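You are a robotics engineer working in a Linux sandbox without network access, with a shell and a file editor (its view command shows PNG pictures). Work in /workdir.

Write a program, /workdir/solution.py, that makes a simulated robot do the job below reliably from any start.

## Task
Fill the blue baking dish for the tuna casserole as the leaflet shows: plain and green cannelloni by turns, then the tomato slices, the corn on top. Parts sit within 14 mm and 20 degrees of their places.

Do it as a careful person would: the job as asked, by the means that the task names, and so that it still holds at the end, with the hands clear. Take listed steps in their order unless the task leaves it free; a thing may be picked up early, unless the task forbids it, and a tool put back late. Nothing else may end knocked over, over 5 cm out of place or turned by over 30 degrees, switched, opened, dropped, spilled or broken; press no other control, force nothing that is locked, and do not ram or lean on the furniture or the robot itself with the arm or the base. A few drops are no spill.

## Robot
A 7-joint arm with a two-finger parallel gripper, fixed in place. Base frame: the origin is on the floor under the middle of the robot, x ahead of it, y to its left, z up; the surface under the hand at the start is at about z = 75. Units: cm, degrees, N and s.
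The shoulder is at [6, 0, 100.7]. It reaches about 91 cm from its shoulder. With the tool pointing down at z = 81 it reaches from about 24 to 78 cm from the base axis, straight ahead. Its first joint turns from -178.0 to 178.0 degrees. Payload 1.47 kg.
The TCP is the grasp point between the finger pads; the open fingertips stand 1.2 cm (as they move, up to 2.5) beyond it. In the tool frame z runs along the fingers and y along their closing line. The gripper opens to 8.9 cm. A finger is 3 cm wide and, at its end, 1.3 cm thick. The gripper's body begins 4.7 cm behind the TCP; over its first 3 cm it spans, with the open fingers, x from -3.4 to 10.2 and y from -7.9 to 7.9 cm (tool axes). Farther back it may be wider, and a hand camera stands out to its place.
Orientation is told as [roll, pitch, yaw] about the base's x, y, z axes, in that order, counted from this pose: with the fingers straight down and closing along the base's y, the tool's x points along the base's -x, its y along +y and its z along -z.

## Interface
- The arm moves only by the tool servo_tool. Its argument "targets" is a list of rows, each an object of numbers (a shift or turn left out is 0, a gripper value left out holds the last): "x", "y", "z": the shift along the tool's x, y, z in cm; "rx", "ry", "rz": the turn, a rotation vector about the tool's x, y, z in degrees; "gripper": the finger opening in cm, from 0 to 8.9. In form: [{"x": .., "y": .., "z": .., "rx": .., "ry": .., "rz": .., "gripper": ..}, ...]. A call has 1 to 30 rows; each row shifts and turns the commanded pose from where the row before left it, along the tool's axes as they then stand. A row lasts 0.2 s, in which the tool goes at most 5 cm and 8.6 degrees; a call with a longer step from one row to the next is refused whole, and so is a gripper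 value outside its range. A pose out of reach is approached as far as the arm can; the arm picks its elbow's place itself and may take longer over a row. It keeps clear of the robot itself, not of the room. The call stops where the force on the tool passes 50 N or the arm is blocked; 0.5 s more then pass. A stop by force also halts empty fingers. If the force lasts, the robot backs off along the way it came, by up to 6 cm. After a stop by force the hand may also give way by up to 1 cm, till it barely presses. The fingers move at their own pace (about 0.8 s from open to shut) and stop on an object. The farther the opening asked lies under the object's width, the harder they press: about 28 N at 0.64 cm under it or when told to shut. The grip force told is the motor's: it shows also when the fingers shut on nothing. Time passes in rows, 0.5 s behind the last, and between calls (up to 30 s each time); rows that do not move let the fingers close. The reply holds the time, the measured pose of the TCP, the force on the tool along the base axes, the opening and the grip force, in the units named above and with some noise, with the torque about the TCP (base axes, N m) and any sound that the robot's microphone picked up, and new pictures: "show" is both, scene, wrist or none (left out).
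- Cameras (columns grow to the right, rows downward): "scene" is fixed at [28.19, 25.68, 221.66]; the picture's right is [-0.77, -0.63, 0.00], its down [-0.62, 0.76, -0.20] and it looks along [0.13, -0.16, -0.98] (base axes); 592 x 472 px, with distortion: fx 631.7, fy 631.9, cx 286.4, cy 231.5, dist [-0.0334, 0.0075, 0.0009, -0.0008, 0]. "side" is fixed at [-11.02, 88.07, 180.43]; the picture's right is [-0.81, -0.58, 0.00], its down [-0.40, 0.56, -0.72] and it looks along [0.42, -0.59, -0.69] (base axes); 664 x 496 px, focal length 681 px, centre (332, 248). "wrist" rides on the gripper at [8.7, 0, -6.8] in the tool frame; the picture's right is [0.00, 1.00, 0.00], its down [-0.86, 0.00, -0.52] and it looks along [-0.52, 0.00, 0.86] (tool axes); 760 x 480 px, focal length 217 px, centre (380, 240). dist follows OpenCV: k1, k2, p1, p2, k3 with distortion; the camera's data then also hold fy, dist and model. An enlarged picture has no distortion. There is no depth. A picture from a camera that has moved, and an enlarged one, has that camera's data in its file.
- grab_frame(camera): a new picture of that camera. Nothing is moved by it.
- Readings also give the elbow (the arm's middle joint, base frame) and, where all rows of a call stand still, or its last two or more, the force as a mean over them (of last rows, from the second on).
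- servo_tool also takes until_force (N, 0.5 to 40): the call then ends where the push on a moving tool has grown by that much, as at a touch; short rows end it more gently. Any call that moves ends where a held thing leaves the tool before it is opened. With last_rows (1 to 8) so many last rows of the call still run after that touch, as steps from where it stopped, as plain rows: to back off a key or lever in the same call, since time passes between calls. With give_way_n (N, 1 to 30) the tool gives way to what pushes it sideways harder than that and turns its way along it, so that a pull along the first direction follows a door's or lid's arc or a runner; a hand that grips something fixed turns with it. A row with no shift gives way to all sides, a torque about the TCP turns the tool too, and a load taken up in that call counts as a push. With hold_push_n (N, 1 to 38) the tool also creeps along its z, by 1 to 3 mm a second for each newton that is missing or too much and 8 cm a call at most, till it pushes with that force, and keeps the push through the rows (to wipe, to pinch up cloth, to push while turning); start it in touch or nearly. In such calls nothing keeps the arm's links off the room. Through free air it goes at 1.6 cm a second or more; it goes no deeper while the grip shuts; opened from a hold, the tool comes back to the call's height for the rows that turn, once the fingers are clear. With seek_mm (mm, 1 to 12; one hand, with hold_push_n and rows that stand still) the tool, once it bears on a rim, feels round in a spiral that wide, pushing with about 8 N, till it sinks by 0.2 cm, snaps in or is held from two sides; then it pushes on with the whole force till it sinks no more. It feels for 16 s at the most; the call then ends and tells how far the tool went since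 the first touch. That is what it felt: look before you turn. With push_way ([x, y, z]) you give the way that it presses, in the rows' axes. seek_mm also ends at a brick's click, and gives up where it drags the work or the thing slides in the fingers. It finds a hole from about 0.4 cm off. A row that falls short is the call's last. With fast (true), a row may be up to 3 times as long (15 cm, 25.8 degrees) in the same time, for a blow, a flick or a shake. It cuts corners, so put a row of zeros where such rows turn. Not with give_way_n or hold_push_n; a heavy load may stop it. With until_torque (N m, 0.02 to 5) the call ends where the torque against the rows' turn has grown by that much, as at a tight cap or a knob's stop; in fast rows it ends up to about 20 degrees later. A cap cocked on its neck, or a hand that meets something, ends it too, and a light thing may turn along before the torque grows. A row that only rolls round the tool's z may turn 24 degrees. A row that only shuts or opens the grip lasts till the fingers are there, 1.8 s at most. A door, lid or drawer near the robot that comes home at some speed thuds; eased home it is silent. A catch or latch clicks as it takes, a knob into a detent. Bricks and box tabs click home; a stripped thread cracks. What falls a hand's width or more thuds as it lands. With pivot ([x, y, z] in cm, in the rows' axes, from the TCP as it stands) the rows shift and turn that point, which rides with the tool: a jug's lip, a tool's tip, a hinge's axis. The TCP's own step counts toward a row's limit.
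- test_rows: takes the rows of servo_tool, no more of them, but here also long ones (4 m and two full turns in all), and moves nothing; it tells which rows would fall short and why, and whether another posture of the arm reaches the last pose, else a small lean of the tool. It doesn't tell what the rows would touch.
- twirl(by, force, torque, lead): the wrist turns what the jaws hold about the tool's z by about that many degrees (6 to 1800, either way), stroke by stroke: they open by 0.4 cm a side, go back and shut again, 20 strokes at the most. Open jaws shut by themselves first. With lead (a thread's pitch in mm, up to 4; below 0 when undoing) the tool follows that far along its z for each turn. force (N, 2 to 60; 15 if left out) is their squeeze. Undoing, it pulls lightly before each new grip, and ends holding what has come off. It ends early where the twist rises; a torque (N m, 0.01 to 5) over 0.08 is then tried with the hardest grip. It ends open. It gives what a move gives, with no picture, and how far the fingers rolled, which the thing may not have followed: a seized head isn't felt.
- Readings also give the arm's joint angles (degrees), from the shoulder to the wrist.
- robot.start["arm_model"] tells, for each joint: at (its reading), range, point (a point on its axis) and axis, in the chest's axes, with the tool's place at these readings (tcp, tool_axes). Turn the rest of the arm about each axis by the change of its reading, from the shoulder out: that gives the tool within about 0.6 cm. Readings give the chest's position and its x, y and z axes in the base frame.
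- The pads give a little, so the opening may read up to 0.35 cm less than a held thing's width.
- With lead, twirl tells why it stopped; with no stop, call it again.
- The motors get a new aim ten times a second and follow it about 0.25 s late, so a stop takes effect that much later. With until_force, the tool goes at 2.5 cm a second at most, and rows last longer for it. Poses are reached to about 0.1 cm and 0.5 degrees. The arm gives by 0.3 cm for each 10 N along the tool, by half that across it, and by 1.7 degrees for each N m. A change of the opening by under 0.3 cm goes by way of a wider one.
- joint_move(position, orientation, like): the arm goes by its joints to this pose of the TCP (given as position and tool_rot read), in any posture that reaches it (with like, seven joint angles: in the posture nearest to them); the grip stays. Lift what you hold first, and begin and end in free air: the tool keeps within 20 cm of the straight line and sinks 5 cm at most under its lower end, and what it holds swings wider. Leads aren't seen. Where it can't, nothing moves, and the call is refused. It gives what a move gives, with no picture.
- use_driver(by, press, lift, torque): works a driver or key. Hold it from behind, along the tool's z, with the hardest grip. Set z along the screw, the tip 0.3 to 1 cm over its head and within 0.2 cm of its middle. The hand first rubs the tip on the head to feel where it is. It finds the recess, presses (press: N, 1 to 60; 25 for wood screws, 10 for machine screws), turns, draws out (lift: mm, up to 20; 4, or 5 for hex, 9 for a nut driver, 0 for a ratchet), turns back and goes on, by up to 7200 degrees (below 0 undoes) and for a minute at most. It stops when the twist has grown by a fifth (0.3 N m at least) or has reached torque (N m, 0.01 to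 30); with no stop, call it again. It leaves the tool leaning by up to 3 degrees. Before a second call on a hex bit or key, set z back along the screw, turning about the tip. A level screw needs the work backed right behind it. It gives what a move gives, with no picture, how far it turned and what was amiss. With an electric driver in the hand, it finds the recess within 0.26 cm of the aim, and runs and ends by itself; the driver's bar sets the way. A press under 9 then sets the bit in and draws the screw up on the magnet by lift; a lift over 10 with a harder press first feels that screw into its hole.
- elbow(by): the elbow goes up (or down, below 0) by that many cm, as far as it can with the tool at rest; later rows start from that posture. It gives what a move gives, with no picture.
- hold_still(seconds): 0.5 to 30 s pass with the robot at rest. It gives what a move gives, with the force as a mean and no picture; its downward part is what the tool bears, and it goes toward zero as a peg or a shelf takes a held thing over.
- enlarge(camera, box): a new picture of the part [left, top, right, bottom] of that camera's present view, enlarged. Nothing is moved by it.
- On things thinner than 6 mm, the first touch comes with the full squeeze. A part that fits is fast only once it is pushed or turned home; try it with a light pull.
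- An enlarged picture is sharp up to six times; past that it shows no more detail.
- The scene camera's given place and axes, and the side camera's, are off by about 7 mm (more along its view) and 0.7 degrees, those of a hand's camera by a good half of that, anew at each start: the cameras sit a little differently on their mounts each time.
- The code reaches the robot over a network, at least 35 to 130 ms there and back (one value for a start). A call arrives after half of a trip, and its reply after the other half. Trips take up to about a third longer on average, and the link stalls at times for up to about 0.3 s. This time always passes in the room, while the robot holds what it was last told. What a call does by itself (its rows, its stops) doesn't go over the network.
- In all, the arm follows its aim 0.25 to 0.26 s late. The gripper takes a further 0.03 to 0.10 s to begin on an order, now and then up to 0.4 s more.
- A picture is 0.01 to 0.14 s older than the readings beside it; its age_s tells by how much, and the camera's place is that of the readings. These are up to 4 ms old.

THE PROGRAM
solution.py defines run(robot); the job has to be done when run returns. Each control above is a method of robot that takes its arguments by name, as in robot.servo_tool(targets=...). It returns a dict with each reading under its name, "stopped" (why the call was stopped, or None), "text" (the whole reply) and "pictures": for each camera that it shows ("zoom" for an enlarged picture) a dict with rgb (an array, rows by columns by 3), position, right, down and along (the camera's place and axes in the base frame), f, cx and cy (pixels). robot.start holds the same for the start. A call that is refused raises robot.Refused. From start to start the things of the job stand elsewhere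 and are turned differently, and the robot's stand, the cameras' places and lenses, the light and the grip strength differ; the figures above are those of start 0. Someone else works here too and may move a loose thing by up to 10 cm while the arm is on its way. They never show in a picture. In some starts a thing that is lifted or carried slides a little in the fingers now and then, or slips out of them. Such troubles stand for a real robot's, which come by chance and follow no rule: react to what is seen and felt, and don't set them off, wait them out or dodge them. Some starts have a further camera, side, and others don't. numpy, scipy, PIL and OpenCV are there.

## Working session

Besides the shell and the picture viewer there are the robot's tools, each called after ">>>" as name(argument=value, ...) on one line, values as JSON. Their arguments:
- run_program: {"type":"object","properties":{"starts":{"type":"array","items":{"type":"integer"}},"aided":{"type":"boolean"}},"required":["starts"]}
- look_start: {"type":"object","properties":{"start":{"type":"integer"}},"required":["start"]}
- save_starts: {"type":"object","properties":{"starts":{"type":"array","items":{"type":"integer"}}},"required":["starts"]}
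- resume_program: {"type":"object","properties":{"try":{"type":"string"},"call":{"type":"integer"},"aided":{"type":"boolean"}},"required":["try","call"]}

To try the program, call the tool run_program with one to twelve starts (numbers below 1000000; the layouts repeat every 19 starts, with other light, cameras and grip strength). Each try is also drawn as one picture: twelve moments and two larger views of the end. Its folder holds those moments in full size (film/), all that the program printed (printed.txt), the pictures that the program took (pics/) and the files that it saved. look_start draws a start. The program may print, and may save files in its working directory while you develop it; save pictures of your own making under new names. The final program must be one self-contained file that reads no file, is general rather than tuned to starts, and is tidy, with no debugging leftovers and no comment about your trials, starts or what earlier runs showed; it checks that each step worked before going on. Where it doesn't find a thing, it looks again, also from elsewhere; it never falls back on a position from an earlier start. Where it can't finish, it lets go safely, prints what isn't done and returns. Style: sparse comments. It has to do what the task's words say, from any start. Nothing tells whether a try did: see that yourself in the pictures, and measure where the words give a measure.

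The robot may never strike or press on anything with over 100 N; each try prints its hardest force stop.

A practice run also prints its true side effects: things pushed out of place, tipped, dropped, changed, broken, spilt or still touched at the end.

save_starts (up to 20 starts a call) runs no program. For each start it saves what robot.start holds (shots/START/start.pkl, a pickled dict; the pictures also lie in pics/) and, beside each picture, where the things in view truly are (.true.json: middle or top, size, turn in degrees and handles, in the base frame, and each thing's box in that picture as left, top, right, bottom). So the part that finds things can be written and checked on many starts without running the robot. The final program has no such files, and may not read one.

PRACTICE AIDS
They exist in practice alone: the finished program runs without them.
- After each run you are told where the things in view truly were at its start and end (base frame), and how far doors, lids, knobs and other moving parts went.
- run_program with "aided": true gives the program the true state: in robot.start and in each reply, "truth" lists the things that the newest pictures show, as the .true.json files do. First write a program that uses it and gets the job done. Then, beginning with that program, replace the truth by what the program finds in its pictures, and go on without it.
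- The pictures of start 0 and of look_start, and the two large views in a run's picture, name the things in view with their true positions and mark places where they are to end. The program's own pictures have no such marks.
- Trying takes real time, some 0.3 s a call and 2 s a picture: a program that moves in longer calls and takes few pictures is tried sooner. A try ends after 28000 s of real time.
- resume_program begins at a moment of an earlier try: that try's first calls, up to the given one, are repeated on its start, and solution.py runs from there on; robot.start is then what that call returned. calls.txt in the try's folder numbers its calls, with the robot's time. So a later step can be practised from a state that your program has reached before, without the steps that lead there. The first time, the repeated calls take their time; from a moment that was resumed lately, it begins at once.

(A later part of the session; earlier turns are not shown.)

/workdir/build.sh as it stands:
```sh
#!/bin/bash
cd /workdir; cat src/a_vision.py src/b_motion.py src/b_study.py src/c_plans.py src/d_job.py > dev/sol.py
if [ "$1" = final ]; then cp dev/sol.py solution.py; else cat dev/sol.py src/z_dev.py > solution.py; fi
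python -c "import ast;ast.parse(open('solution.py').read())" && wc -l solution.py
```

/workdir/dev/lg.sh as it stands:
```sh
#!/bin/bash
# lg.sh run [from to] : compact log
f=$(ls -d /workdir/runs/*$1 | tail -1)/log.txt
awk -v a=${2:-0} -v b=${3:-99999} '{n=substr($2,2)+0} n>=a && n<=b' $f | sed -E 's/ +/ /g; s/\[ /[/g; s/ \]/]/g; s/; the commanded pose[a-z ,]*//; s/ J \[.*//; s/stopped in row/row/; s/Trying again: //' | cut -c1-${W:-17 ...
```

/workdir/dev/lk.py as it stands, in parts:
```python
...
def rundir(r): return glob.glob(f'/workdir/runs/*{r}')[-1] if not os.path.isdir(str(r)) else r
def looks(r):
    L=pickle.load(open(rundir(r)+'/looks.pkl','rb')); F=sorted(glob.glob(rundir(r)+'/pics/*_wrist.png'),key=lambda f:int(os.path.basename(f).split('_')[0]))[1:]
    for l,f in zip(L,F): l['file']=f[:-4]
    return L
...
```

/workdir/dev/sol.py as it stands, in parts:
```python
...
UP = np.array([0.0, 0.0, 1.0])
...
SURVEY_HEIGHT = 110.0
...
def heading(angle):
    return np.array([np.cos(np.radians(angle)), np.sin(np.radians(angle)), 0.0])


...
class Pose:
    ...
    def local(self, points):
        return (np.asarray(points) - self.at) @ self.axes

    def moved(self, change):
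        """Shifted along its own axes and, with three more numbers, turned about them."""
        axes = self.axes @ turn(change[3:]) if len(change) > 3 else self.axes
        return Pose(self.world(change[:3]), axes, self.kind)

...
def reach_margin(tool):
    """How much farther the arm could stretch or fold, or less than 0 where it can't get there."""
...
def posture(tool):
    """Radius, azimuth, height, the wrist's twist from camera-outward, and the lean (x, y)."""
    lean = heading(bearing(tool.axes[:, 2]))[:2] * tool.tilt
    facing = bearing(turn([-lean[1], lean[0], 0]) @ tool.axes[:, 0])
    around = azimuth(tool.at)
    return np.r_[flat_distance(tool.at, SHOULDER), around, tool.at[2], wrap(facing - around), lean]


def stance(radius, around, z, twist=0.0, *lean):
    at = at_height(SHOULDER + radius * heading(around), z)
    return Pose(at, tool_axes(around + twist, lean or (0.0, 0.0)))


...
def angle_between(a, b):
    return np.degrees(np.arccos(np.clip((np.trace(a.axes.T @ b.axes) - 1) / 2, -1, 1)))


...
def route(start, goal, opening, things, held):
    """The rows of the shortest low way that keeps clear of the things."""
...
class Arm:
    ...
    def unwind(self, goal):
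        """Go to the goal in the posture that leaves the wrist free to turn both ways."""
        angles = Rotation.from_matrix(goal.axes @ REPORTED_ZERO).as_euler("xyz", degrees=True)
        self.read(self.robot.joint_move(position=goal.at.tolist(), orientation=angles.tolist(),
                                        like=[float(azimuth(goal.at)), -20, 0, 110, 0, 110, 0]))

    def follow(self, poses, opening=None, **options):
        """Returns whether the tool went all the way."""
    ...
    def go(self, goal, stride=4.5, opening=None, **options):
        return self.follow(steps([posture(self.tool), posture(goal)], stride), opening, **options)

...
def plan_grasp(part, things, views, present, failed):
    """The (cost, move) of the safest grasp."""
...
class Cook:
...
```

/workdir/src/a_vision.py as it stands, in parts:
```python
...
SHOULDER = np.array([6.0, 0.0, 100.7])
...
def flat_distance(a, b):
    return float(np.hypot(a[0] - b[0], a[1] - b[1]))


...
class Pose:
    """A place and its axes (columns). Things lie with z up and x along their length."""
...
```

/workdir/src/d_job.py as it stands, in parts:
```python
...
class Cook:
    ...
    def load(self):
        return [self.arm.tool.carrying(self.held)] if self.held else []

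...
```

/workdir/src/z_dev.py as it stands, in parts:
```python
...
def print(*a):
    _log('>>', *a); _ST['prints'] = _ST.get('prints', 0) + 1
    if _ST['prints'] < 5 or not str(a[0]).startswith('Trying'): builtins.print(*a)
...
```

```bash
cd /workdir/dev; cat > ev.sh <<'EOF'
#!/bin/bash
# ev.sh run [from to]: events only
W=400 ./lg.sh "$@" | grep -v -E "feel short|  ?grip |held change|over:|STUDY|SOUND|STOP.*leaves|STOP.*left" | sed -E 's/^ ?[0-9]+ //; s/ held \[.*//; s/ err \[[^]]*\]//; s/ yaw -?[0-9]+//; s/ [ptgc]-?0\.[0-6],-?0\.[0-6],-?0\.[0-3]\/[0-9](\([0-9.]+\))?/ ./g; s/ post / /; s/ +/ /g' | cut -c1-150
EOF
chmod +x ev.sh; ./ev.sh 022_start1030
```

```text
#17 READY mount [-0.17 -0.3 0.09 -0.4 -0.02 -0.] dish [44.5 29.97] -45 leaflet [51.5 44.97] -44 {'plain': 9, 'green': 3, 'tomato': 5, 'corn': 6}
#19 SEE
#23 PICK plain [-15.28 -14.26 1.32] tilt 1/0 [35. -26. -4. 6.] 4.9
#30 PROVOKED at [-11.69 -6.86 9.64] plain
#32 >> the plain part slipped out.
#41 SEE p0.2,-4.8,4.1/82(6.2)
#41 PICK plain [-8.54 -4.84 5.92] tilt 82/98 [43. -13. -29. -21.] 4.9
#47 PARK False
#51 PUT [-8.75 0.] at [-8.3 -0. 2.8] tilt 8 fall 1.0
#63 SEE p0.9,-1.0,0.4/60(1.4)
#63 PICK plain [-7.81 -1.05 2.23] tilt 60/63 [47. -0. -17. 17.] 4.2
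#69 PARK False
#73 PUT [-8.75 0.] at [-8.3 -0. 1.8] tilt 0 fall 0.0
#78 PROVOKED at [-4.71 -0.15 17.29] plain
#79 >> the plain part slipped out.
#88 SEE p3.2,-0.1,-0.0/0(3.5)
#88 PICK plain [-5.56 -0.07 1.8] tilt 0/117 [48. -1. 0. 0.] 4.9
#95 PARK False
#99 PUT [-8.75 0.] at [-8.3 -0. 1.8] tilt 4 fall 0.0
#111 SEE .
#115 PICK green [-19.88 2.33 2.38] tilt 0/0 [53. -52. 0. 0.] 4.9
#125 PUT [-5.25 0.] at [-4.98 -0. 3.] tilt 0 fall 1.2
#130 SEE p-1.1,0.5,-0.0/0(1.2) .
#134 PICK plain [-25.75 -10.09 2.46] tilt 2/0 [43. -30. 0. 0.] 4.9
#144 PUT [-1.75 0.] at [-1.45 -0. 3.6] tilt 0 fall 1.8
#149 SEE p-1.1,0.5,-0.0/1(1.2) . .
#153 PICK green [-30.76 2.83 2.29] tilt 1/0 [57. -52. 0. 0.] 4.9
#163 PUT [1.75 0.] at [1.73 0. 3.6] tilt 0 fall 1.8
#168 SEE p-1.1,0.5,-0.0/1(1.2) . . .
#172 >> the plain part isn't where it was.
#182 SEE p-1.1,0.4,-0.0/0(1.2) g0.7,-0.2,-0.0/0(0.7) . .
#186 PICK plain [-38.41 -15. 2.03] tilt 5/12 [46. -71. 5. 2.] 4.9
#196 PUT [5.25 0.] at [4.98 -0. 3.6] tilt 0 fall 1.8
#201 SEE p-1.1,0.5,-0.0/1(1.2) . . . .
#205 PICK green [-39.87 -1.86 1.1] tilt 1/0 [57. -36. 0. 0.] 4.9
#216 PUT [8.75 0.] at [8.3 -0. 3.4] tilt 4 fall 1.6
#228 SEE p-1.1,0.4,-0.0/0(1.2) g0.7,-0.2,-0.0/0(0.7) . . . .
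#230 SEE
#234 PICK tomato [19.02 -17.57 1.23] tilt 2/0 [40. 9. 0. 0.] 7.0
#245 PUT [-7. 2.8] at [-6.83 2.88 3.5] tilt 0 fall 0.0
#250 SEE .
#254 PICK tomato [21.07 -7.33 1.2] tilt 1/0 [49. -12. 0. 0.] 7.0
#265 PUT [7. 2.8] at [6.83 2.88 3.5] tilt 0 fall 0.0
#270 SEE . .
#274 PICK tomato [28.96 -7.33 1.21] tilt 1/0 [54. -5. 0. 0.] 7.0
#285 PUT [0. 2.8] at [0. 2.88 3.5] tilt 0 fall 0.0
#290 SEE . . .
#294 PICK tomato [28.86 -14.68 1.14] tilt 2/0 [49. -14. 0. 0.] 7.0
#302 PROVOKED at [10.17 -4.45 9.53] tomato
#303 >> the tomato part slipped out.
#312 SEE t3.1,-1.3,0.0/64(3.5) . . .
#312 PUSH [0. 2.] tomato [10.07 -4.09 3.5] tilt 64/65 [45. -70. 8. 9.] 0.0
#326 SEE t3.0,-1.2,0.4/57(3.5) . . .
#326 PUSH [-3.18 3.18] tomato [10.03 -4.05 3.86] tilt 57/65 [46. -24. -15. 12.] 0.0
#340 SEE t3.1,-1.2,0.3/57(3.5) . . .
#340 PUSH [-3.18 3.18] tomato [10.1 -4.04 3.83] tilt 57/65 [46. -25. -15. -22.] 0.0
#354 SEE t2.6,-1.0,-0.0/56(3.1) . . .
#354 DRAG [-3.18 3.18] tomato [9.59 -3.84 3.48] tilt 56/56 [48. -26. -15. -22.] 0.0
#368 SEE t2.4,-1.0,-0.6/52(2.8) . . .
#368 PUSH [0. 2.] tomato [9.35 -3.77 2.94] tilt 52/47 [46. -70. -15. -16.] 0.0
#382 SEE t2.3,-0.9,-0.6/52(2.8) . . .
#382 PUSH [-2. -0.] tomato [9.34 -3.75 2.93] tilt 52/47 [48. 20. 0. 0.] 0.0
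#396 SEE t2.2,-1.0,-0.6/52(2.7) . . .
#396 PUSH [-2. 0.] tomato [9.22 -3.75 2.89] tilt 52/44 [47. 19. 0. 0.] 0.0
#410 SEE t2.4,-1.2,-0.9/40(2.7) . . .
#410 DRAG [-0. 2.] tomato [9.39 -3.96 2.62] tilt 40/41 [48. 109. -8. -9.] 0.0
#424 SEE t2.3,-0.9,-0.9/39(2.6) . . t-0.7,0.4,0.0/0(0.9)
#424 PUSH [-2. 0.] tomato [9.34 -3.7 2.62] tilt 39/40 [48. 19. 0. 0.] 0.0
#438 SEE t2.3,-1.2,-1.0/37(2.6) . . t-0.8,0.4,0.0/0(0.9)
#438 PUSH [-2. 0.] tomato [9.3 -3.97 2.47] tilt 37/38 [47. 20. 0. 0.] 0.0
#452 SEE t2.2,-1.3,-1.0/37(2.6) . . t-0.9,0.4,0.0/0(1.0)
#452 DRAG [-0. 2.] tomato [9.18 -4.14 2.52] tilt 37/38 [47. -71. 8. 9.] 0.0
#466 SEE t2.2,-0.9,-1.0/35(2.5) . . t-0.9,0.5,0.0/0(1.1)
#466 PUSH [-1.41 1.41] tomato [9.23 -3.71 2.5] tilt 35/35 [46. -25. -15. 12.] 0.0
#480 SEE t2.3,-0.4,-1.1/34(2.5) . . t-0.9,0.5,0.0/0(1.2)
#480 PUSH [0. 2.] tomato [9.33 -3.23 2.36] tilt 34/35 [47. -70. -15. -16.] 0.0
#494 SEE t2.2,0.3,-1.1/33(2.5) . t-0.7,0.0,0.0/0(0.6) t-1.1,0.7,0.0/0(1.4)
#494 PICK tomato [5.89 3.47 3.5] tilt 0/0 [53. -12. -19. -7.] 6.3
#505 PUT [7. 2.8] at [6.82 2.88 3.5] tilt 0 fall 0.0
#517 SEE t2.3,0.3,-1.2/33(2.5) . . .
#517 PUSH [0. -2.] tomato [9.31 -2.5 2.32] tilt 33/34 [51. -72. 15. 16.] 0.0
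#531 SEE t2.2,-0.8,-1.1/32(2.5) . t-0.7,-0.0,0.0/0(0.7) .
#531 PUSH [-1.41 1.41] tomato [9.21 -3.58 2.37] tilt 32/32 [47. -25. -15. 12.] 0.0
#545 SEE t1.5,-0.0,-1.0/34(1.7) . t-1.1,0.1,-0.0/0(1.1) .
#545 PUSH [-1.41 -1.41] tomato [8.5 -2.84 2.49] tilt 34/36 [49. 63. 12. 0.] 0.0
#559 SEE t1.4,-1.3,-1.0/34(2.0) . t-1.1,0.1,0.0/0(1.1) .
#559 DRAG [0. 4.5] tomato [8.35 -4.06 2.5] tilt 34/36 [46. 108. 8. 9.] 0.0
#573 SEE t2.1,2.6,-1.2/32(3.6) . t-1.1,0.1,0.0/0(1.1) t-0.9,1.2,0.0/0(1.7)
#573 PICK tomato [6.07 4.02 3.5] tilt 0/0 [54. 18. 0. 0.] 7.0
#576 >> a finger is held up beside the tomato part.
#586 SEE t2.1,2.6,-1.1/33(3.6) . t-1.1,0.1,0.0/0(1.1) t-1.0,1.2,0.0/0(1.7)
#586 DRAG [0.95 -1.23] tomato [6.05 4.03 3.5] tilt 0/0 [54. -39. 0. 0.] 0.0
#600 SEE t2.2,2.0,-1.1/31(3.3) . t-1.1,0.1,0.0/0(1.1) t-0.6,0.7,0.0/0(1.0)
#600 PUSH [-2. 0.] tomato [9.18 -0.8 2.37] tilt 31/31 [50. 18. 0. 0.] 0.0
#614 SEE t1.5,2.1,-1.0/34(2.9) . t-1.4,0.1,0.0/0(1.4) t-1.3,1.0,0.0/0(1.8)
#614 PICK tomato [-1.44 2.89 3.5] tilt 0/0 [51. 28. 19. 46.] 7.0
#617 >> a finger is held up beside the tomato part.
#627 SEE t1.5,2.1,-1.0/34(2.9) . t-1.4,0.1,0.0/0(1.4) t-1.1,1.3,0.0/0(1.9)
#627 PICK tomato [-1.38 2.88 3.5] tilt 0/0 [51. -22. -19. -6.] 7.0
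#630 >> a finger is held up beside the tomato part.
#640 SEE t1.5,2.1,-1.0/34(2.9) . t-1.4,0.1,0.0/0(1.4) t-1.2,1.3,0.0/0(1.9)
#640 PUSH [1.4 -0.07] tomato [-1.4 2.87 3.5] tilt 0/0 [52. -1. -8. 9.] 0.0
#654 SEE t1.5,2.1,-1.1/34(2.9) . . t-1.2,1.3,-0.0/0(1.9)
#654 DRAG [1.17 -1.26] tomato [5.83 4.06 3.5] tilt 0/0 [54. -34. 0. 0.] 0.0
#668 SEE t2.2,1.2,-1.2/29(2.9) . . .
#668 PUSH [-1.41 -1.41] tomato [9.16 -1.58 2.26] tilt 29/28 [52. 63. -12. -15.] 0.0
#682 SEE t1.2,-0.3,-1.0/34(1.4) . . .
#682 PUSH [1.41 -1.41] tomato [8.17 -3.13 2.47] tilt 34/38 [49. -31. 0. -12.] 0.0
#696 SEE t1.6,-0.4,-1.1/30(2.1) . . .
#696 DRAG [0. 4.5] tomato [8.63 -3.22 2.38] tilt 30/31 [48. -73. -5. -26.] 0.0
#710 SEE t-0.8,0.1,0.0/0(0.7) . t-1.0,1.5,0.0/0(1.9) t2.1,-2.6,-1.2/29(3.4)
#710 DRAG [0.97 -1.47] tomato [6.03 4.27 3.5] tilt 0/0 [54. 137. 0. 0.] 0.0
#724 SEE t2.1,2.2,-1.2/28(3.4) t-0.7,0.1,0.0/0(0.7) . t-0.6,0.8,0.0/0(1.1)
#724 PUSH [-1.41 -1.41] tomato [9.14 -0.62 2.31] tilt 28/27 [51. 62. 22. 0.] 0.0
#738 SEE t1.7,1.2,-1.1/29(2.5) t-0.7,0.1,0.0/0(0.7) . t-0.7,0.7,0.0/0(1.1)
#738 PUSH [-0. -2.] tomato [8.7 -1.6 2.37] tilt 29/30 [52. -73. -8. -9.] 0.0
#752 SEE t2.1,0.1,-1.2/27(2.6) t-0.8,0.1,0.0/0(0.7) . t-0.7,-1.3,0.0/0(1.4)
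#752 PICK tomato [6.34 1.51 3.5] tilt 0/0 [52. 63. 0. 0.] 7.0
#763 PUT [7. 2.8] at [6.83 2.88 3.5] tilt 0 fall 0.0
#768 >> Not done: tomato slices (3 places), corn (6 places).
#768 END cpu 4190
```

```bash
cd /workdir/dev; cat > ev2.sh <<'EOF'
#!/bin/bash
# only the unusual events, with what follows
./ev.sh "$@" | awk '{l[NR]=$0} END{for(i=1;i<=NR;i++){ if (l[i]~/PROVOKED|>>|PUSH|DRAG|PARK|STOP|moved|END/ || (l[i]~/SEE/ && l[i]~/[ptgc]-?[0-9]/ && l[i]!=last)) {k[i]=1; if (l[i]~/SEE/ && l[i+1]~/PICK.* \[-?[0-9]\.|PICK.* \[-?1[0-9]\.[0-9]* -?[0-9]\./) k[i+1]=1}} for(i=1;i<=NR;i++) if(k[i]) print l[i]}' | grep -v "slipped out" | sed -E 's/ \[[-0-9. ]*\] [0-9.]+$//'
EOF
chmod +x ev2.sh; ./ev2.sh 022_start1086
```

```text
#21 >> the plain part isn't where it was.
#41 PROVOKED at [-0.51 -10.03 9.39] plain
#98 >> the plain part isn't where it was.
#155 >> the plain part isn't where it was.
#166 >> the plain part isn't where it was.
#179 PUSH [-7.91 -1.22] plain [-2.87 -9.4 1.23] tilt 1/117
#182 >> the fingers are held up at the plain part.
#196 DRAG [0.28 -1.98] plain [-2.51 -9.26 0.62] tilt 4/117
#322 PROVOKED at [-6.55 3.55 9.63] tomato
#332 SEE t0.2,0.1,0.8/20(0.2) . .
#332 PICK tomato [-6.8 2.9 4.28] tilt 20/0
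#340 PROVOKED at [-3.1 11.53 8.25] tomato
#453 PROVOKED at [-5.38 10.82 9.64] corn
#467 >> the corn part isn't where it was.
#529 PROVOKED at [-13.27 10.46 9.71] corn
#551 PROVOKED at [-8.31 0.1 9.49] corn
#561 SEE c-3.0,2.4,0.1/54 . . .
#561 PUSH [3.18 3.18] corn [-9.96 -0.43 5.02] err n/a
#575 SEE c-2.6,2.6,-0.4/55 . . .
#575 PUSH [1.41 -1.41] corn [-9.63 -0.18 4.55] err n/a
#589 SEE c-2.5,2.4,-0.6/50 . . .
#589 PUSH [1.41 -1.41] corn [-9.48 -0.44 4.3] err n/a
#603 SEE c-2.4,2.3,-0.9/41 . . .
#603 PUSH [1.41 -1.41] corn [-9.38 -0.52 4.04] err n/a
#617 SEE c-2.3,2.1,-1.0/23 c1.3,-0.4,0.0/0(1.3) . .
#617 PICK corn [-5.7 2.42 4.9] tilt 0/0
#640 SEE c-2.3,2.0,-1.0/24 . . .
#640 DRAG [1.41 -1.41] corn [-9.32 -0.75 3.88] err n/a
#654 SEE c-2.5,0.9,-2.0/53 c0.8,-0.4,0.0/0(0.9) . .
#654 PUSH [-0. -2.] corn [-9.49 -1.9 2.87] err n/a
#657 >> the fingers are held up at the corn part.
#667 SEE c-2.5,0.7,-2.0/53 c0.7,-0.6,0.0/0(0.9) . .
#667 PUSH [-0. -2.] corn [-9.54 -2.06 2.92] err n/a
#670 >> the fingers are held up at the corn part.
#680 SEE c-2.5,0.8,-2.0/53 c0.9,-0.5,0.0/0(1.0) . .
#680 PUSH [-0. 2.] corn [-9.52 -1.95 2.88] err n/a
#694 SEE c-2.6,1.8,-2.0/53 c0.9,-0.4,0.0/0(1.0) . .
#694 PUSH [-0. -2.] corn [-9.57 -0.99 2.93] err n/a
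#697 >> the fingers are held up at the corn part.
#707 SEE c-2.6,1.9,-2.0/53 c0.9,-0.4,0.0/0(1.0) . .
#707 PUSH [0. 2.] corn [-9.56 -0.94 2.91] err n/a
#721 SEE c-2.6,-2.5,-1.9/55 c1.2,-0.3,0.0/0(1.3) . .
#721 PUSH [0. 2.] corn [-9.61 0.32 2.99] err n/a
#735 SEE c-2.6,-1.5,-1.8/56 c1.5,-0.1,0.0/0(1.5) . .
#735 PICK corn [-5.51 2.75 4.9] tilt 0/0
#758 SEE c-2.6,-1.5,-1.8/57(0.7) . . .
#758 PUSH [-0. 2.] corn [-9.6 1.33 3.13] tilt 57/1
#772 SEE c-2.7,-0.6,-1.6/54 c0.7,1.2,0.0/0(1.5) c0.7,0.0,0.0/0(0.7) .
#772 PICK corn [-6.3 4.03 4.9] tilt 0/0
#784 PARK True
#793 SEE c-2.8,-0.6,-1.7/54 c0.7,0.0,0.0/0(0.7) .
#793 PUSH [-0. -2.] corn [-9.79 2.17 3.25] err n/a
#807 SEE c-2.5,-1.6,-1.9/54 c0.7,-0.0,0.0/0(0.7) .
#807 PUSH [0. -2.] corn [-9.5 1.24 2.96] err n/a
#821 SEE c-2.5,-2.6,-2.1/48 c0.7,0.0,0.0/0(0.7) .
#821 PUSH [2. 0.] corn [-9.51 0.2 2.77] err n/a
#835 SEE c-3.7,-2.6,-2.3/90 c0.8,-0.1,0.0/0(0.8) .
#835 PUSH [-0. -2.] corn [-10.69 0.22 2.64] err n/a
#849 SEE c-3.6,1.2,-2.3/90 c0.8,-0.0,0.0/0(0.8) .
#849 PUSH [-0. 2.] corn [-10.58 -1.65 2.6] err n/a
#863 SEE c-3.6,2.5,-2.3/90 c0.8,-0.0,0.0/0(0.8) .
#863 PUSH [-0. 2.] corn [-10.63 -0.35 2.6] err n/a
#877 SEE c-3.7,-1.2,-2.3/90 c0.8,-0.0,0.0/0(0.8) .
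#877 PUSH [0. -2.] corn [-10.68 1.58 2.64] err n/a
#891 SEE c-3.7,-2.1,-2.3/90 c0.8,0.0,0.0/0(0.8) .
#891 PUSH [0. -2.] corn [-10.67 0.7 2.64] err n/a
#905 SEE c-3.7,2.4,-2.2/90 c0.9,-0.1,0.0/0(0.8) .
#905 PUSH [0. -2.] corn [-10.67 -0.44 2.66] err n/a
#919 SEE c-3.7,1.7,-2.2/90 c0.8,0.0,0.0/0(0.8) .
#919 PUSH [-0. 2.] corn [-10.69 -1.07 2.68] err n/a
#933 SEE c-3.7,-1.8,-2.3/89 c0.8,-0.0,0.0/0(0.8) .
#933 PUSH [-0. 2.] corn [-10.67 0.98 2.59] err n/a
#947 SEE c-3.7,-1.0,-2.2/89 c0.8,0.0,0.0/0(0.8) .
#947 PUSH [-0. -2.] corn [-10.67 1.84 2.68] err n/a
#961 SEE c-3.6,2.7,-2.3/90 c0.8,-0.0,0.0/0(0.8) .
#961 PUSH [-0. 2.] corn [-10.61 -0.14 2.6] err n/a
#975 SEE c-3.7,-1.7,-2.2/89 c0.8,-0.0,0.0/0(0.8) .
#975 PUSH [-0. -2.] corn [-10.67 1.08 2.71] err n/a
#982 >> Not done: corn (4 places).
#982 END cpu 3052
```

```bash
cd /workdir/dev; ./ev2.sh 022_start1047; echo; ./ev2.sh 022_start1097
```

```text
#344 PROVOKED at [3.35 3.69 9.67] corn
#354 SEE . c2.8,0.9,0.7/23 .
#354 PICK corn [2.79 3.75 5.65] err n/a
#366 PARK True
#387 PROVOKED at [-4.26 3.29 9.61] corn
#397 SEE . c-2.7,0.3,0.0/0 .
#397 PICK corn [-2.69 3.08 4.9] err n/a
#400 >> a finger is held up beside the corn part.
#410 SEE . c-2.6,0.3,0.0/0 .
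#410 PUSH [2.59 -0.29] corn [-2.59 3.09 4.9] err n/a
#424 SEE . c-1.6,0.2,0.0/0 .
#424 PICK corn [-1.58 2.97 4.9] err n/a
#463 PARK True
#518 PROVOKED at [9.16 -2.1 9.44] corn
#528 SEE . c1.7,0.7,0.0/0(1.8) . . .
#528 DRAG [-1.66 -0.75] corn [8.66 -2.05 4.9] tilt 0/0
#546 >> the arm fell short.
#560 >> the arm fell short.
#574 >> the arm fell short.
#587 >> the arm fell short.
#601 >> the arm fell short.
#615 >> the arm fell short.
#629 >> the arm fell short.
#642 >> the arm fell short.
#656 PUSH [-1.41 1.41] corn [39.32 23.21 0.95] tilt 3/0
#667 PUSH [-1.41 1.41] corn [37.86 24.65 0.7] tilt 5/0
#690 PARK True
#721 >> The dish is filled.
#721 END cpu 1225

#94 PROVOKED at [-9.1 4.22 9.48] green
#104 SEE p0.7,-0.3,-0.0/0(0.5) g-3.4,2.3,3.8/23(6.8) . .
#104 PICK green [-8.68 2.34 5.57] tilt 23/23
#115 PARK True
#161 PROVOKED at [-4.3 1.29 9.37] plain
#171 SEE . . p-1.7,1.0,2.2/1(2.9) . .
#171 PICK plain [-3.44 0.98 3.96] tilt 1/3
#182 PARK True
#221 PROVOKED at [-7.56 4.91 9.63] green
#231 SEE . g-1.5,3.6,4.0/27(6.3) . . . .
#231 PICK green [-6.72 3.6 5.83] tilt 27/26
#242 PARK True
#291 PROVOKED at [-1.81 -3.7 9.54] tomato
#301 SEE t-2.2,0.1,-0.0/0(2.3)
#301 PICK tomato [-2.25 -2.75 3.5] tilt 0/0
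#396 PROVOKED at [15.12 -1.66 9.46] tomato
#489 PROVOKED at [12.55 5.05 9.81] corn
#571 PROVOKED at [9.75 2.35 9.6] corn
#581 SEE . . . c2.5,-0.7,1.7/25(0.0)
#581 PICK corn [9.51 2.08 6.6] tilt 25/0
#589 PROVOKED at [16.08 2.82 8.6] corn
#603 >> the arm fell short.
#639 >> a finger is held up beside the corn part.
#653 PUSH [0. 2.] corn [16.9 3.24 2.4] err n/a
#664 PUSH [0. -2.] corn [13.76 6.47 2.13] tilt 86/90
#675 >> the corn part isn't where it was.
#688 >> the corn part isn't where it was.
#706 >> a finger is held up beside the corn part.
#720 PUSH [-2. -0.] corn [16.28 4.52 2.03] tilt 87/90
#727 dish moved 0.5
#736 >> a finger is held up beside the corn part.
#761 dish moved 0.5
#767 >> the corn part has shifted in the fingers.
#839 PARK False
#839 PARK False
#839 PARK False
#839 PARK False
#839 PARK False
#839 PARK False
#839 PARK False
#839 PARK False
#839 PARK False
#839 PARK False
#839 PARK False
#839 PARK False
#839 PARK False
#839 PARK False
#839 PARK False
#839 PARK False
#839 PARK False
#839 PARK False
#839 PARK False
#864 PARK False
#880 >> a finger is held up beside the corn part.
#901 PARK False
#919 >> The dish is filled.
#919 END cpu 1902
```

```bash
cd /workdir/dev; ./lg.sh 022_start1047 530 700 | cut -c1-190; ./lg.sh 022_start1097 589 612;  ./lg.sh 022_start1097 745 785
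```

```text
 1121 #531 feel short 1.00 off [0.05 -0.01] F [-0.7, -0.5, 0.9] touch
 1132 #542 STUDY 11 5->5 unsure 21s
 1132 #542 SEE c-0.1,-0.2,0.0/0(0.2) c0.1,0.1,0.0/0(0.2) c0.1,-0.1,0.0/0(0.1) c-0.0,-0.1,0.0/0 c-0.0,0.0,0.0/0
 1165 #546 >> the arm fell short.
 1174 #556 STUDY 12 5->5 unsure 23s
 1174 #556 SEE c-0.1,-0.2,0.0/0(0.2) c0.0,0.2,0.0/0(0.2) c0.0,-0.0,0.0/0(0.1) c-0.1,-0.0,0.0/0 c-0.1,0.0,0.0/0
 1211 #560 >> the arm fell short.
 1222 #570 STUDY 13 5->5 unsure 24s
 1222 #570 SEE c-0.1,-0.2,0.0/0(0.2) c0.0,0.1,0.0/0(0.2) c0.0,-0.1,0.0/0(0.1) c-0.0,-0.1,0.0/0 c-0.0,-0.0,0.0/0
 1262 #574 >> the arm fell short.
 1271 #583 STUDY 14 5->5 unsure 24s
 1271 #583 SEE c-0.1,-0.2,0.0/0(0.2) c0.1,0.1,0.0/0(0.2) c0.1,-0.1,0.0/0(0.1) c-0.0,-0.1,0.0/0 c-0.0,-0.0,0.0/0
 1311 #587 >> the arm fell short.
 1322 #597 STUDY 15 5->5 unsure 23s
 1322 #597 SEE c-0.1,-0.2,0.0/0(0.2) c0.1,0.1,0.0/0(0.2) c0.1,-0.1,0.0/0(0.1) c-0.0,-0.1,0.0/0 c-0.0,0.0,0.0/0
 1359 #601 >> the arm fell short.
 1369 #611 STUDY 16 5->5 unsure 22s
 1369 #611 SEE c-0.1,-0.2,0.0/0(0.2) c0.1,0.1,0.0/0(0.2) c0.1,-0.1,0.0/0(0.1) c-0.0,-0.1,0.0/0 c-0.0,0.0,0.0/0
 1408 #615 >> the arm fell short.
 1420 #625 STUDY 17 5->5 unsure 23s
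 1420 #625 SEE c-0.0,-0.2,0.0/0(0.2) c0.1,0.1,0.0/0(0.2) c0.1,-0.1,0.0/0(0.1) c0.0,-0.1,0.0/0 c-0.0,0.0,0.0/0
 1458 #629 >> the arm fell short.
 1469 #638 STUDY 18 5->5 unsure 21s
 1469 #638 SEE c-0.1,-0.2,0.0/0(0.2) c0.0,0.1,0.0/0(0.2) c0.0,-0.1,0.0/0(0.1) c-0.0,-0.1,0.0/0 c-0.0,0.0,0.0/0
 1504 #642 >> the arm fell short.
 1516 #652 STUDY 19 5->5 unsure 21s
 1516 #652 SEE c-0.1,-0.2,0.0/0(0.2) c0.1,0.1,0.0/0(0.2) c0.1,-0.1,0.0/0(0.1) c-0.0,-0.1,0.0/0 c-0.0,0.0,0.0/0
 1585 #656 PUSH [-1.41 1.41] corn [39.32 23.21 0.95] err [0.09 -0.06 0.] yaw 0 tilt 3/0 post [84. -3. 25. -24.] 0.0
 1621 #659 feel short 0.07 off [0.03 0.06] F [-0.7, -0.5, 0.0] 
 1629 #663 SEE c-0.1,-0.2,0.0/1(0.2) c0.1,0.1,0.0/1(0.2) c0.0,-0.1,0.0/1(0.1) c-0.0,-0.1,0.0/1 c-0.0,-0.0,0.0/1
 1694 #667 PUSH [-1.41 1.41] corn [37.86 24.65 0.7] err [-0.08 -0.17 0.19] yaw 0 tilt 5/0 post [84. -4. 25. -24.] 0.0
 1730 #670 feel short -0.04 off [0.05 0.01] F [1.7, 0.1, 0.2] 
 1738 #674 SEE c-0.1,-0.2,0.0/1(0.2) c0.1,0.1,0.0/1(0.2) c0.0,-0.1,0.0/1(0.1) c-0.0,-0.1,0.0/0 c-0.0,-0.0,0.0/2
 1756 #678 PICK corn [36.42 26.12 0.87] err [0.03 -0. 0.07] yaw 0 tilt 2/0 post [85. 6. 39. -23.] 5.9
 1765 #681 feel short 0.34 off [0.12 -0.12] F [0.6, 1.0, 0.3] touch
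 1768 #683 grip 2.60 -> 4.10 28.2 F [0.0, 0.5, -0.1]
 1779 #688 feel short 0.53 off [0.27 -0.13] F [-0.5, -0.5, -0.4] touch
 1780 #689 grip 4.63 -> 4.59 0.0 F [-0.4, -0.4, 1.2]
 1782 #690 PARK True
 1785 #692 SEE c-0.1,-0.2,0.0/1(0.2) c0.0,0.1,0.0/0(0.2) c0.1,-0.1,0.0/1(0.1) c-0.0,-0.1,0.0/1 c-0.0,-0.0,0.0/2
 1792 #696 PICK corn [28.23 6.5 1.72] err [0.12 0.03 -0.02] yaw 0 tilt 2/0 post [66. 26. 0. 0.] 5.9
 1797 #699 feel short 0.48 off [-0.03 -0.14] F [0.3, 0.1, 0.9] touch
 1337 #589 PROVOKED at [16.08 2.82 8.6] corn
 1338 #590 grip 4.10 -> 4.06 0.1 F [0.0, -0.2, 0.2]
 1338 #590 >> the corn part slipped out.
 1348 #599 STUDY 16 3->3 unsure 16s
 1348 #599 SEE c-0.2,0.0,0.0/0(0.2) c0.0,-0.2,0.0/0(0.2) c-0.1,0.1,0.0/0(0.1)
 1376 #603 >> the arm fell short.
 1386 #612 STUDY 17 3->3 unsure 19s
 1386 #612 SEE c-0.2,0.0,0.0/0(0.2) c-0.0,-0.2,0.0/0(0.2) c-0.1,0.1,0.0/0(0.1)
 1993 #746 STUDY 22 4->4 unsure 13s
 1993 #746 SEE c-0.0,-0.2,0.0/0 c-0.2,0.0,0.0/0(0.3) c0.0,-0.2,0.0/0(0.2) c-0.1,0.1,0.0/0(0.2)
 2022 #750 PICK corn [16.94 4.09 1.98] err [-2.06 0.82 -1.71] yaw 0 tilt 12/53 post [53. 111. -10. 14.] 5.9
 2031 #753 feel short 0.02 off [0.04 0.03] F [0.3, -0.6, 1.2] 
 2033 #755 grip 2.60 -> 4.25 24.5 F [-0.6, -0.3, 0.6]
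 2040 #759 held change [0. -0. -0.06] 41 share 0.73
 2040 #759 over: dish [0.11 -0.07 0.04] yaw 0 tilt 0/0 | held [-2.84 -0.06 -0.45] yaw 0 tilt 41/57
 2043 #761 held change [0.01 -0.01 -0.02] 0 share 0.61
 2043 #761 dish moved 0.5
 2043 #761 over: dish [0.46 -0.31 -0.18] yaw -0 tilt 0/0 | held [-2.85 -0.04 -0.38] yaw 0 tilt 1/16
 2045 #763 PUT [7. -2.8] at [6.97 -2.89 4.9] tilt 0 fall 0.0 held [-1.04 -0.01 1.82] post [43. 35. -20. -8.]
 2047 #764 feel short 3.54 off [-1.33 -0.27] F [-0.4, -0.7, 0.7] touch
 2050 #767 held change [0.02 -0.01 -0.01] 0 share 0.61
 2050 #767 >> the corn part has shifted in the fingers.
 2060 #770 feel short 2.75 off [-0.9 -0.05] F [-0.1, -0.4, -0.6] touch
 2069 #774 feel short 2.50 off [-0.85 0.08] F [-0.4, 1.2, -0.5] touch
 2077 #778 feel short 2.35 off [-1. -0.14] F [-0.3, 0.0, 0.1] touch
 2086 #782 feel short 2.22 off [-0.86 -0.11] F [0.9, 0.8, 0.7] touch
```

```bash
cd /workdir/dev; ls ../runs/022_start1047; sed -n 541,548p ../runs/022_start1047/calls.txt | cut -c1-200; cat > v.py <<'EOF'
from lk import *
for r,cs in (('022_start1047',(540,546)),('022_start1047',(557,560)),('022_start1047',(654,657)),('022_start1097',(598,603))):
  for f in sorted(glob.glob(rundir(r)+'/pics/*_wrist.json'),key=lambda f:int(os.path.basename(f).split('_')[0])):
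    n=int(os.path.basename(f).split('_')[0]); j=json.load(open(f))
    if cs[0]<=n<=cs[1]: print(r,n,j.keys() if n==540 else '',np.array(j['position']),np.array(j['along']))
L=[l for l in looks('022_start1047') if 530<l['call']<660]
for l in L[:6]+L[-3:]: print(l['call'],l['p'],posture(Pose(l['p'],l['R'])),reach_margin(Pose(l['p'],l['R'])),[(k,a) for k,a,x in l['things'] if k=='corn' and flat_distance(a,SHOULDER)>70])
EOF
python v.py; grep -l "fell short" ../runs/*/log.txt; grep -h "PICK corn" ../runs/*/log.txt | awk '{for(i=1;i<=NF;i++) if($i=="post"){print $(i+1),$(i+2),$(i+3),$(i+4),$(i+5)}}' | tr -d '[]' | awk '$1>77' | sort -n | tail -12
```

```text
calls.txt
film
film.png
log.txt
looks.pkl
pics
printed.txt
solution.py
studies.pkl
541 1132.0 s enlarge
542 1159.9 s servo_tool
543 1161.5 s servo_tool
544 1164.2 s servo_tool
545 1164.9 s servo_tool
546 1165.7 s servo_tool
547 1168.6 s servo_tool
548 1169.3 s servo_tool
022_start1047 546  [ 53.03 -14.62  96.14] [-0.52 -0.01 -0.85]
022_start1047 558  [ 69.05 -44.12  88.73] [-0.13  0.5  -0.86]
022_start1047 656  [ 52.91 -14.69  96.13] [-0.52 -0.01 -0.86]
022_start1097 599  [58.94 -8.03 92.7 ] [-0.48  0.22 -0.85]
534 [ 44.34 -14.87  89.54] [ 41.12 -21.2   89.54  22.4   -0.1    0.1 ] 20.178942541416674 [('corn', array([ 72.81, -53.41,  75.97]))]
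537 [ 44.4  -22.85  90.56] [ 44.68 -30.75  90.56  32.15  -0.     0.2 ] 22.569030116983708 [('corn', array([ 72.81, -53.41,  75.97]))]
540 [43.93 -6.92 90.51] [ 38.56 -10.34  90.51  11.94  -0.09  -0.2 ] 17.580532689316414 [('corn', array([ 72.81, -53.41,  75.97]))]
543 [ 66.09 -49.57  85.02] [ 77.9  -39.52  85.02   9.54  38.99 -22.67] 9.266158216788327 [('corn', array([ 72.81, -53.41,  75.97]))]
548 [ 44.15 -14.77  89.48] [ 40.91 -21.16  89.48  22.46  -0.3    0.09] 20.04534395311662 [('corn', array([ 72.78, -53.44,  75.85]))]
551 [ 44.36 -22.81  90.47] [ 44.63 -30.74  90.47  32.14   0.2   -0.2 ] 22.57267403448868 [('corn', array([ 72.78, -53.44,  75.85]))]
650 [44.02 -7.05 90.5 ] [ 38.67 -10.5   90.5   11.8   -0.1   -0.  ] 17.710311017826122 [('corn', array([ 72.78, -53.44,  75.87]))]
653 [ 65.76 -51.44  86.14] [ 78.85 -40.72  86.14  -2.61  25.47 -24.15] 6.141389078504211 [('corn', array([ 72.78, -53.44,  75.87]))]
655 [ 67.77 -52.97  81.85] [ 81.37 -40.61  81.85  -3.12  25.3  -24.33] 3.5544074988571666 [('corn', array([ 72.8 , -53.53,  75.96]))]
../runs/022_start1047/log.txt
../runs/022_start1097/log.txt
78. 22. 10. 17. 5.9
 79. 6. 26. -15.
79. 38. 19. 33. 5.9
79. 44. 29. 8. 5.9
79. 44. 32. 11. 5.9
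 85. -11. 43. 12.
 85. 10. 39. -23.
 85. 6. 39. -23.
 85. 9. 39. -23.
```

```bash
cd /workdir/dev; cat > exp3.py <<'EOF'

def run(robot):
    np.set_printoptions(precision=2, suppress=True, linewidth=200)
    c = Cook(robot); a = c.arm; tool = a.tool
    a.follow([Pose(tool.at + UP * rise, tool.axes) for rise in np.arange(1.0, SURVEY_HEIGHT + 4 - tool.at[2], 2.0)] or [tool])
    a.unwind(stance(45.0, 20.0, SURVEY_HEIGHT + 3, 0.0, *heading(20.0)[:2] * 25))
    print(robot.start["arm_model"], robot.start["chest position"])
    a.go(stance(45, -20, 92, 20, 0, 0))
    g = stance(77.9, -39.52, 85.02, 9.54, 38.99, -22.67)
    for d in (0, 3, 5.5, 7):
        goal = g.moved(UP * d)
        print(d, robot.test_rows(targets=[dict(z=d)])["text"][:300] if d == 3 else "")
        ok = a.go(goal); print(ok, a.reply["stopped"], goal.local(a.tool.at), angle_between(a.tool, goal), reach_margin(goal), a.reply["joint angles"], a.reply["elbow"], a.reply["ft_force"])
        a.go(goal); print('  again', goal.local(a.tool.at), angle_between(a.tool, goal))
    a.go(g)
    print(robot.test_rows(targets=[dict(z=1.0)] * 14)["text"][:600])
EOF
cat sol.py exp3.py > ../solution.py
```

```text
(no output)
```

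>>> run_program(starts=[1047], aided=true)

```text
start 1047: the program ran to its end; ended at 20 s after 14 calls; force stops 0; side effects: none; picture: runs/023_start1047/film.png
truly, at the start (base frame, cm): blue baking dish middle [48.5, -14.8, 78.1], turned -89.0 degrees; plain cannelloni middle [34.0, 21.5, 77.2], turned 4.0 degrees; spinach cannelloni middle [53.8, 22.4, 77.1], turned -142.0 degrees; plain cannelloni middle [35.4, 12.5, 77.2], turned -90.0 degrees; spinach cannelloni middle [49.2, 12.2, 77.2], turned -89.0 degrees; plain cannelloni middle [32.5, -2.4, 76.2], turned 98.0 degrees; spinach cannelloni middle [49.0, 6.0, 77.2], turned -91.0 degrees; tomato slice middle [28.0, -34.3, 76.0], turned -22.0 degrees; corn wheel middle [34.7, -13.3, 75.9], turned -149.0 degrees; tomato slice middle [40.7, -36.6, 76.3], turned 124.0 degrees; corn wheel middle [72.7, -53.5, 75.9], turned -123.0 degrees; tomato slice middle [33.4, -44.4, 76.3], turned 144.0 degrees; corn wheel middle [67.2, -33.8, 75.9], turned 9.0 degrees; tomato slice middle [42.1, -45.2, 76.3], turned -120.0 degrees; corn wheel middle [74.5, -38.7, 75.9], turned -169.0 degrees; tomato slice middle [27.9, -53.9, 76.0], turned -4.0 degrees
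truly, at the end (base frame, cm): blue baking dish middle [48.5, -14.8, 78.1], turned -89.0 degrees; plain cannelloni middle [34.0, 21.5, 77.2], turned 4.0 degrees; spinach cannelloni middle [53.8, 22.4, 77.1], turned -142.0 degrees; plain cannelloni middle [35.4, 12.5, 77.2], turned -90.0 degrees; spinach cannelloni middle [49.2, 12.2, 77.2], turned -89.0 degrees; plain cannelloni middle [32.5, -2.4, 76.2], turned 98.0 degrees; spinach cannelloni middle [49.0, 6.0, 77.2], turned -91.0 degrees; tomato slice middle [28.0, -34.3, 76.0], turned -22.0 degrees; corn wheel middle [34.7, -13.3, 75.9], turned -149.0 degrees; tomato slice middle [40.7, -36.6, 76.3], turned 124.0 degrees; corn wheel middle [70.3, -44.6, 75.9], turned -122.0 degrees; tomato slice middle [33.4, -44.4, 76.3], turned 144.0 degrees; corn wheel middle [67.2, -33.8, 75.9], turned 9.0 degrees; tomato slice middle [42.1, -45.2, 76.3], turned -120.0 degrees; corn wheel middle [74.5, -38.7, 75.9], turned -169.0 degrees; tomato slice middle [27.9, -53.9, 76.0], turned -4.0 degrees
{'at': [-34.29, -12.01, -6.42, 108.89, -1.34, 83.05, 139.57], 'range': [[-175.0, 175.0], [-116.0, 118.0], [-175.0, 175.0], [-3.0, 181.0], [-175.0, 175.0], [-95.0, 178.0], [-175.0, 175.0]], 'point': [[6.0, 0.0, 0.0], [6.0, 0.0, 0.0], [0.96, 3.43, 28.66], [4.85, 0.07, 29.74], [31.33, -22.71, 33.29], [31.33, -22.71, 33.29], [37.12, -27.64, 23.59]], 'axis': [[0.0, 0.0, 1.0], [0.5634, 0.8262, 0.0], [-0.1719, 0.1172, 0.9781], [0.6502, 0.7594, 0.0233], [0.7559, -0.6434, -0.121], [0.6482, 0.7615, 0.0], [0.0, 0.0, -1.0]], 'slides': [False, False, False, False, False, False, False], 'tcp': [37.12, -27.64, 8.61], 'tool_axes': [[-1.0, -0.0004, 0.0], [-0.0004, 1.0, 0.0], [0.0, 0.0, -1.0]]} [0.01, -0.01, 100.71]
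0 
True None [-0.06  0.08  0.05] 0.2134005106650706 9.263436683049854 [-53.1, 50.3, 16.1, 86.0, -5.3, 1.1, -12.1] [22.71, -19.78, 115.48] [-0.1, 0.8, 0.0]
  again [-0.    0.06 -0.15] 0.31426974130068275
3 every row is in reach
True None [ 0.28 -0.01 -0.07] 0.2134005106650706 7.014977782826122 [-50.9, 56.5, 15.1, 77.5, -5.4, 3.1, -12.1] [24.26, -20.32, 112.57] [0.0, 0.3, -0.1]
  again [-0.21  0.05  0.02] 0.2134005106650706
5.5 
True None [-0.11 -0.09 -0.1 ] 0.5026499518766561 5.09060799248811 [-49.5, 62.1, 14.6, 70.6, -5.7, 4.3, -12.8] [25.0, -20.61, 109.91] [-0.1, 0.4, -0.7]
  again [-0.03  0.02 -0.01] 0.22804819771388962
7 
True None [ 0.04  0.02 -0.02] 0.22804819771388962 3.9158380702632627 [-48.5, 66.2, 14.3, 64.3, -5.4, 6.5, -12.6] [26.31, -20.98, 108.02] [0.3, 0.7, 0.6]
  again [ 0.05  0.06 -0.03] 0.5671313687208139
would fall short: row 13, 14 (row 13: the arm is stretched; short by 0.9 cm and 0.0 degrees; no clear posture reaches the last pose from here)
```

```bash
cd /workdir/dev; ../build.sh; ls ../runs/022_start1047/pics | grep wrist.json | sed 's/_wrist.json//' | sort -n | tr '\n' ' ' | cut -c1-900; cat > v.py <<'EOF'
from lk import *
import types
L=pickle.load(open(rundir('022_start1047')+'/looks.pkl','rb')); l=[l for l in L if l['call']==543][0]; l2=[l for l in L if l['call']==548][0]
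T=[Pose(a,x,k) for k,a,x in l2['things']]; p=[t for t in T if t.kind=='corn' and flat_distance(t.at,SHOULDER)>70][0]; T.remove(p); pres=Pose(l['p'],l['R'])
print(p.at,p.tilt)
for failed in ([],):
    c,m=plan_grasp(p,T,[],pres,failed); print(c,posture(m.tool),reach_margin(m.tool)); g=m.tool.moved(UP*-4.5)
    R=route(pres,g,5.9,T,None); print([posture(r) for r in R])
print([(l['call'],posture(Pose(l['p'],l['R'])).round(1).tolist()) for l in L if 540<l['call']<680 and flat_distance(l['p'],SHOULDER)>60])
EOF
python v.py; grep -n "STOP" ../runs/022_start1047/log.txt | tail -5 | cut -c1-200
```

```text
1766 solution.py
000 005 007 010 012 015 017 020 023 025 028 038 046 049 052 062 070 073 075 088 091 094 099 101 110 118 120 123 132 139 142 144 153 160 163 165 174 181 184 188 192 194 196 206 213 215 217 227 235 237 239 248 256 258 260 270 277 280 282 291 299 301 303 313 320 323 326 330 332 334 343 350 353 355 364 371 374 376 387 390 393 409 412 415 419 421 432 435 438 446 449 452 461 464 467 478 485 488 491 494 496 511 513 515 524 532 534 536 546 549 553 556 558 569 572 576 584 587 590 594 596 599 602 605 608 610 613 616 619 623 625 627 630 633 637 639 642 645 648 651 653 656 659 662 666 668 671 674 677 680 682 684 687 690 694 696 699 702 705 708 711 718 720 723 730 732 734 749 751 753 762 769 772 775 
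[ 72.78 -53.44  75.85] 1.7673343718577579
1.3524330044066066 [ 84.91 -38.73  77.9    8.74  38.97 -22.5 ] 1.4811630039220987
[array([ 79.83, -39.3 ,  83.05,   9.31,  38.98, -22.59]), array([ 81.77, -39.07,  81.08,   9.07,  38.97, -22.5 ])]
[(543, [77.9, -39.5, 85.0, 9.5, 39.0, -22.7]), (557, [78.5, -36.6, 84.9, -23.4, 22.4, -38.8]), (571, [77.9, -39.6, 85.0, 9.5, 38.7, -22.8]), (584, [78.3, -36.6, 85.0, -23.2, 22.4, -38.7]), (598, [78.0, -39.4, 84.7, 9.6, 38.8, -22.4]), (612, [78.4, -36.7, 85.0, -23.3, 22.8, -38.7]), (626, [77.9, -39.5, 84.9, 9.8, 39.2, -22.5]), (639, [78.4, -36.6, 84.9, -23.5, 22.6, -39.2]), (653, [78.9, -40.7, 86.1, -2.6, 25.5, -24.1]), (655, [81.4, -40.6, 81.8, -3.1, 25.3, -24.3]), (664, [78.4, -39.2, 86.3, -4.1, 25.6, -23.7]), (666, [81.5, -39.2, 81.8, -4.5, 25.1, -24.2]), (675, [77.9, -36.2, 84.3, 7.8, 40.4, -26.1]), (677, [82.3, -36.3, 81.0, 6.0, 39.0, -22.8])]
24:  150 #68 STOP stopped in row 2: the held thing left the tool; the commanded pose is now the measured one [38.45 12.61 86.46] [-0.3, -0.4, -0.5] 1.58
203: 1016 #496 STOP stopped in row 4: the held thing left the tool; the commanded pose is now the measured one [ 66.09 -35.82  86.52] [-0.2, 0.6, 0.8] 2.56
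```

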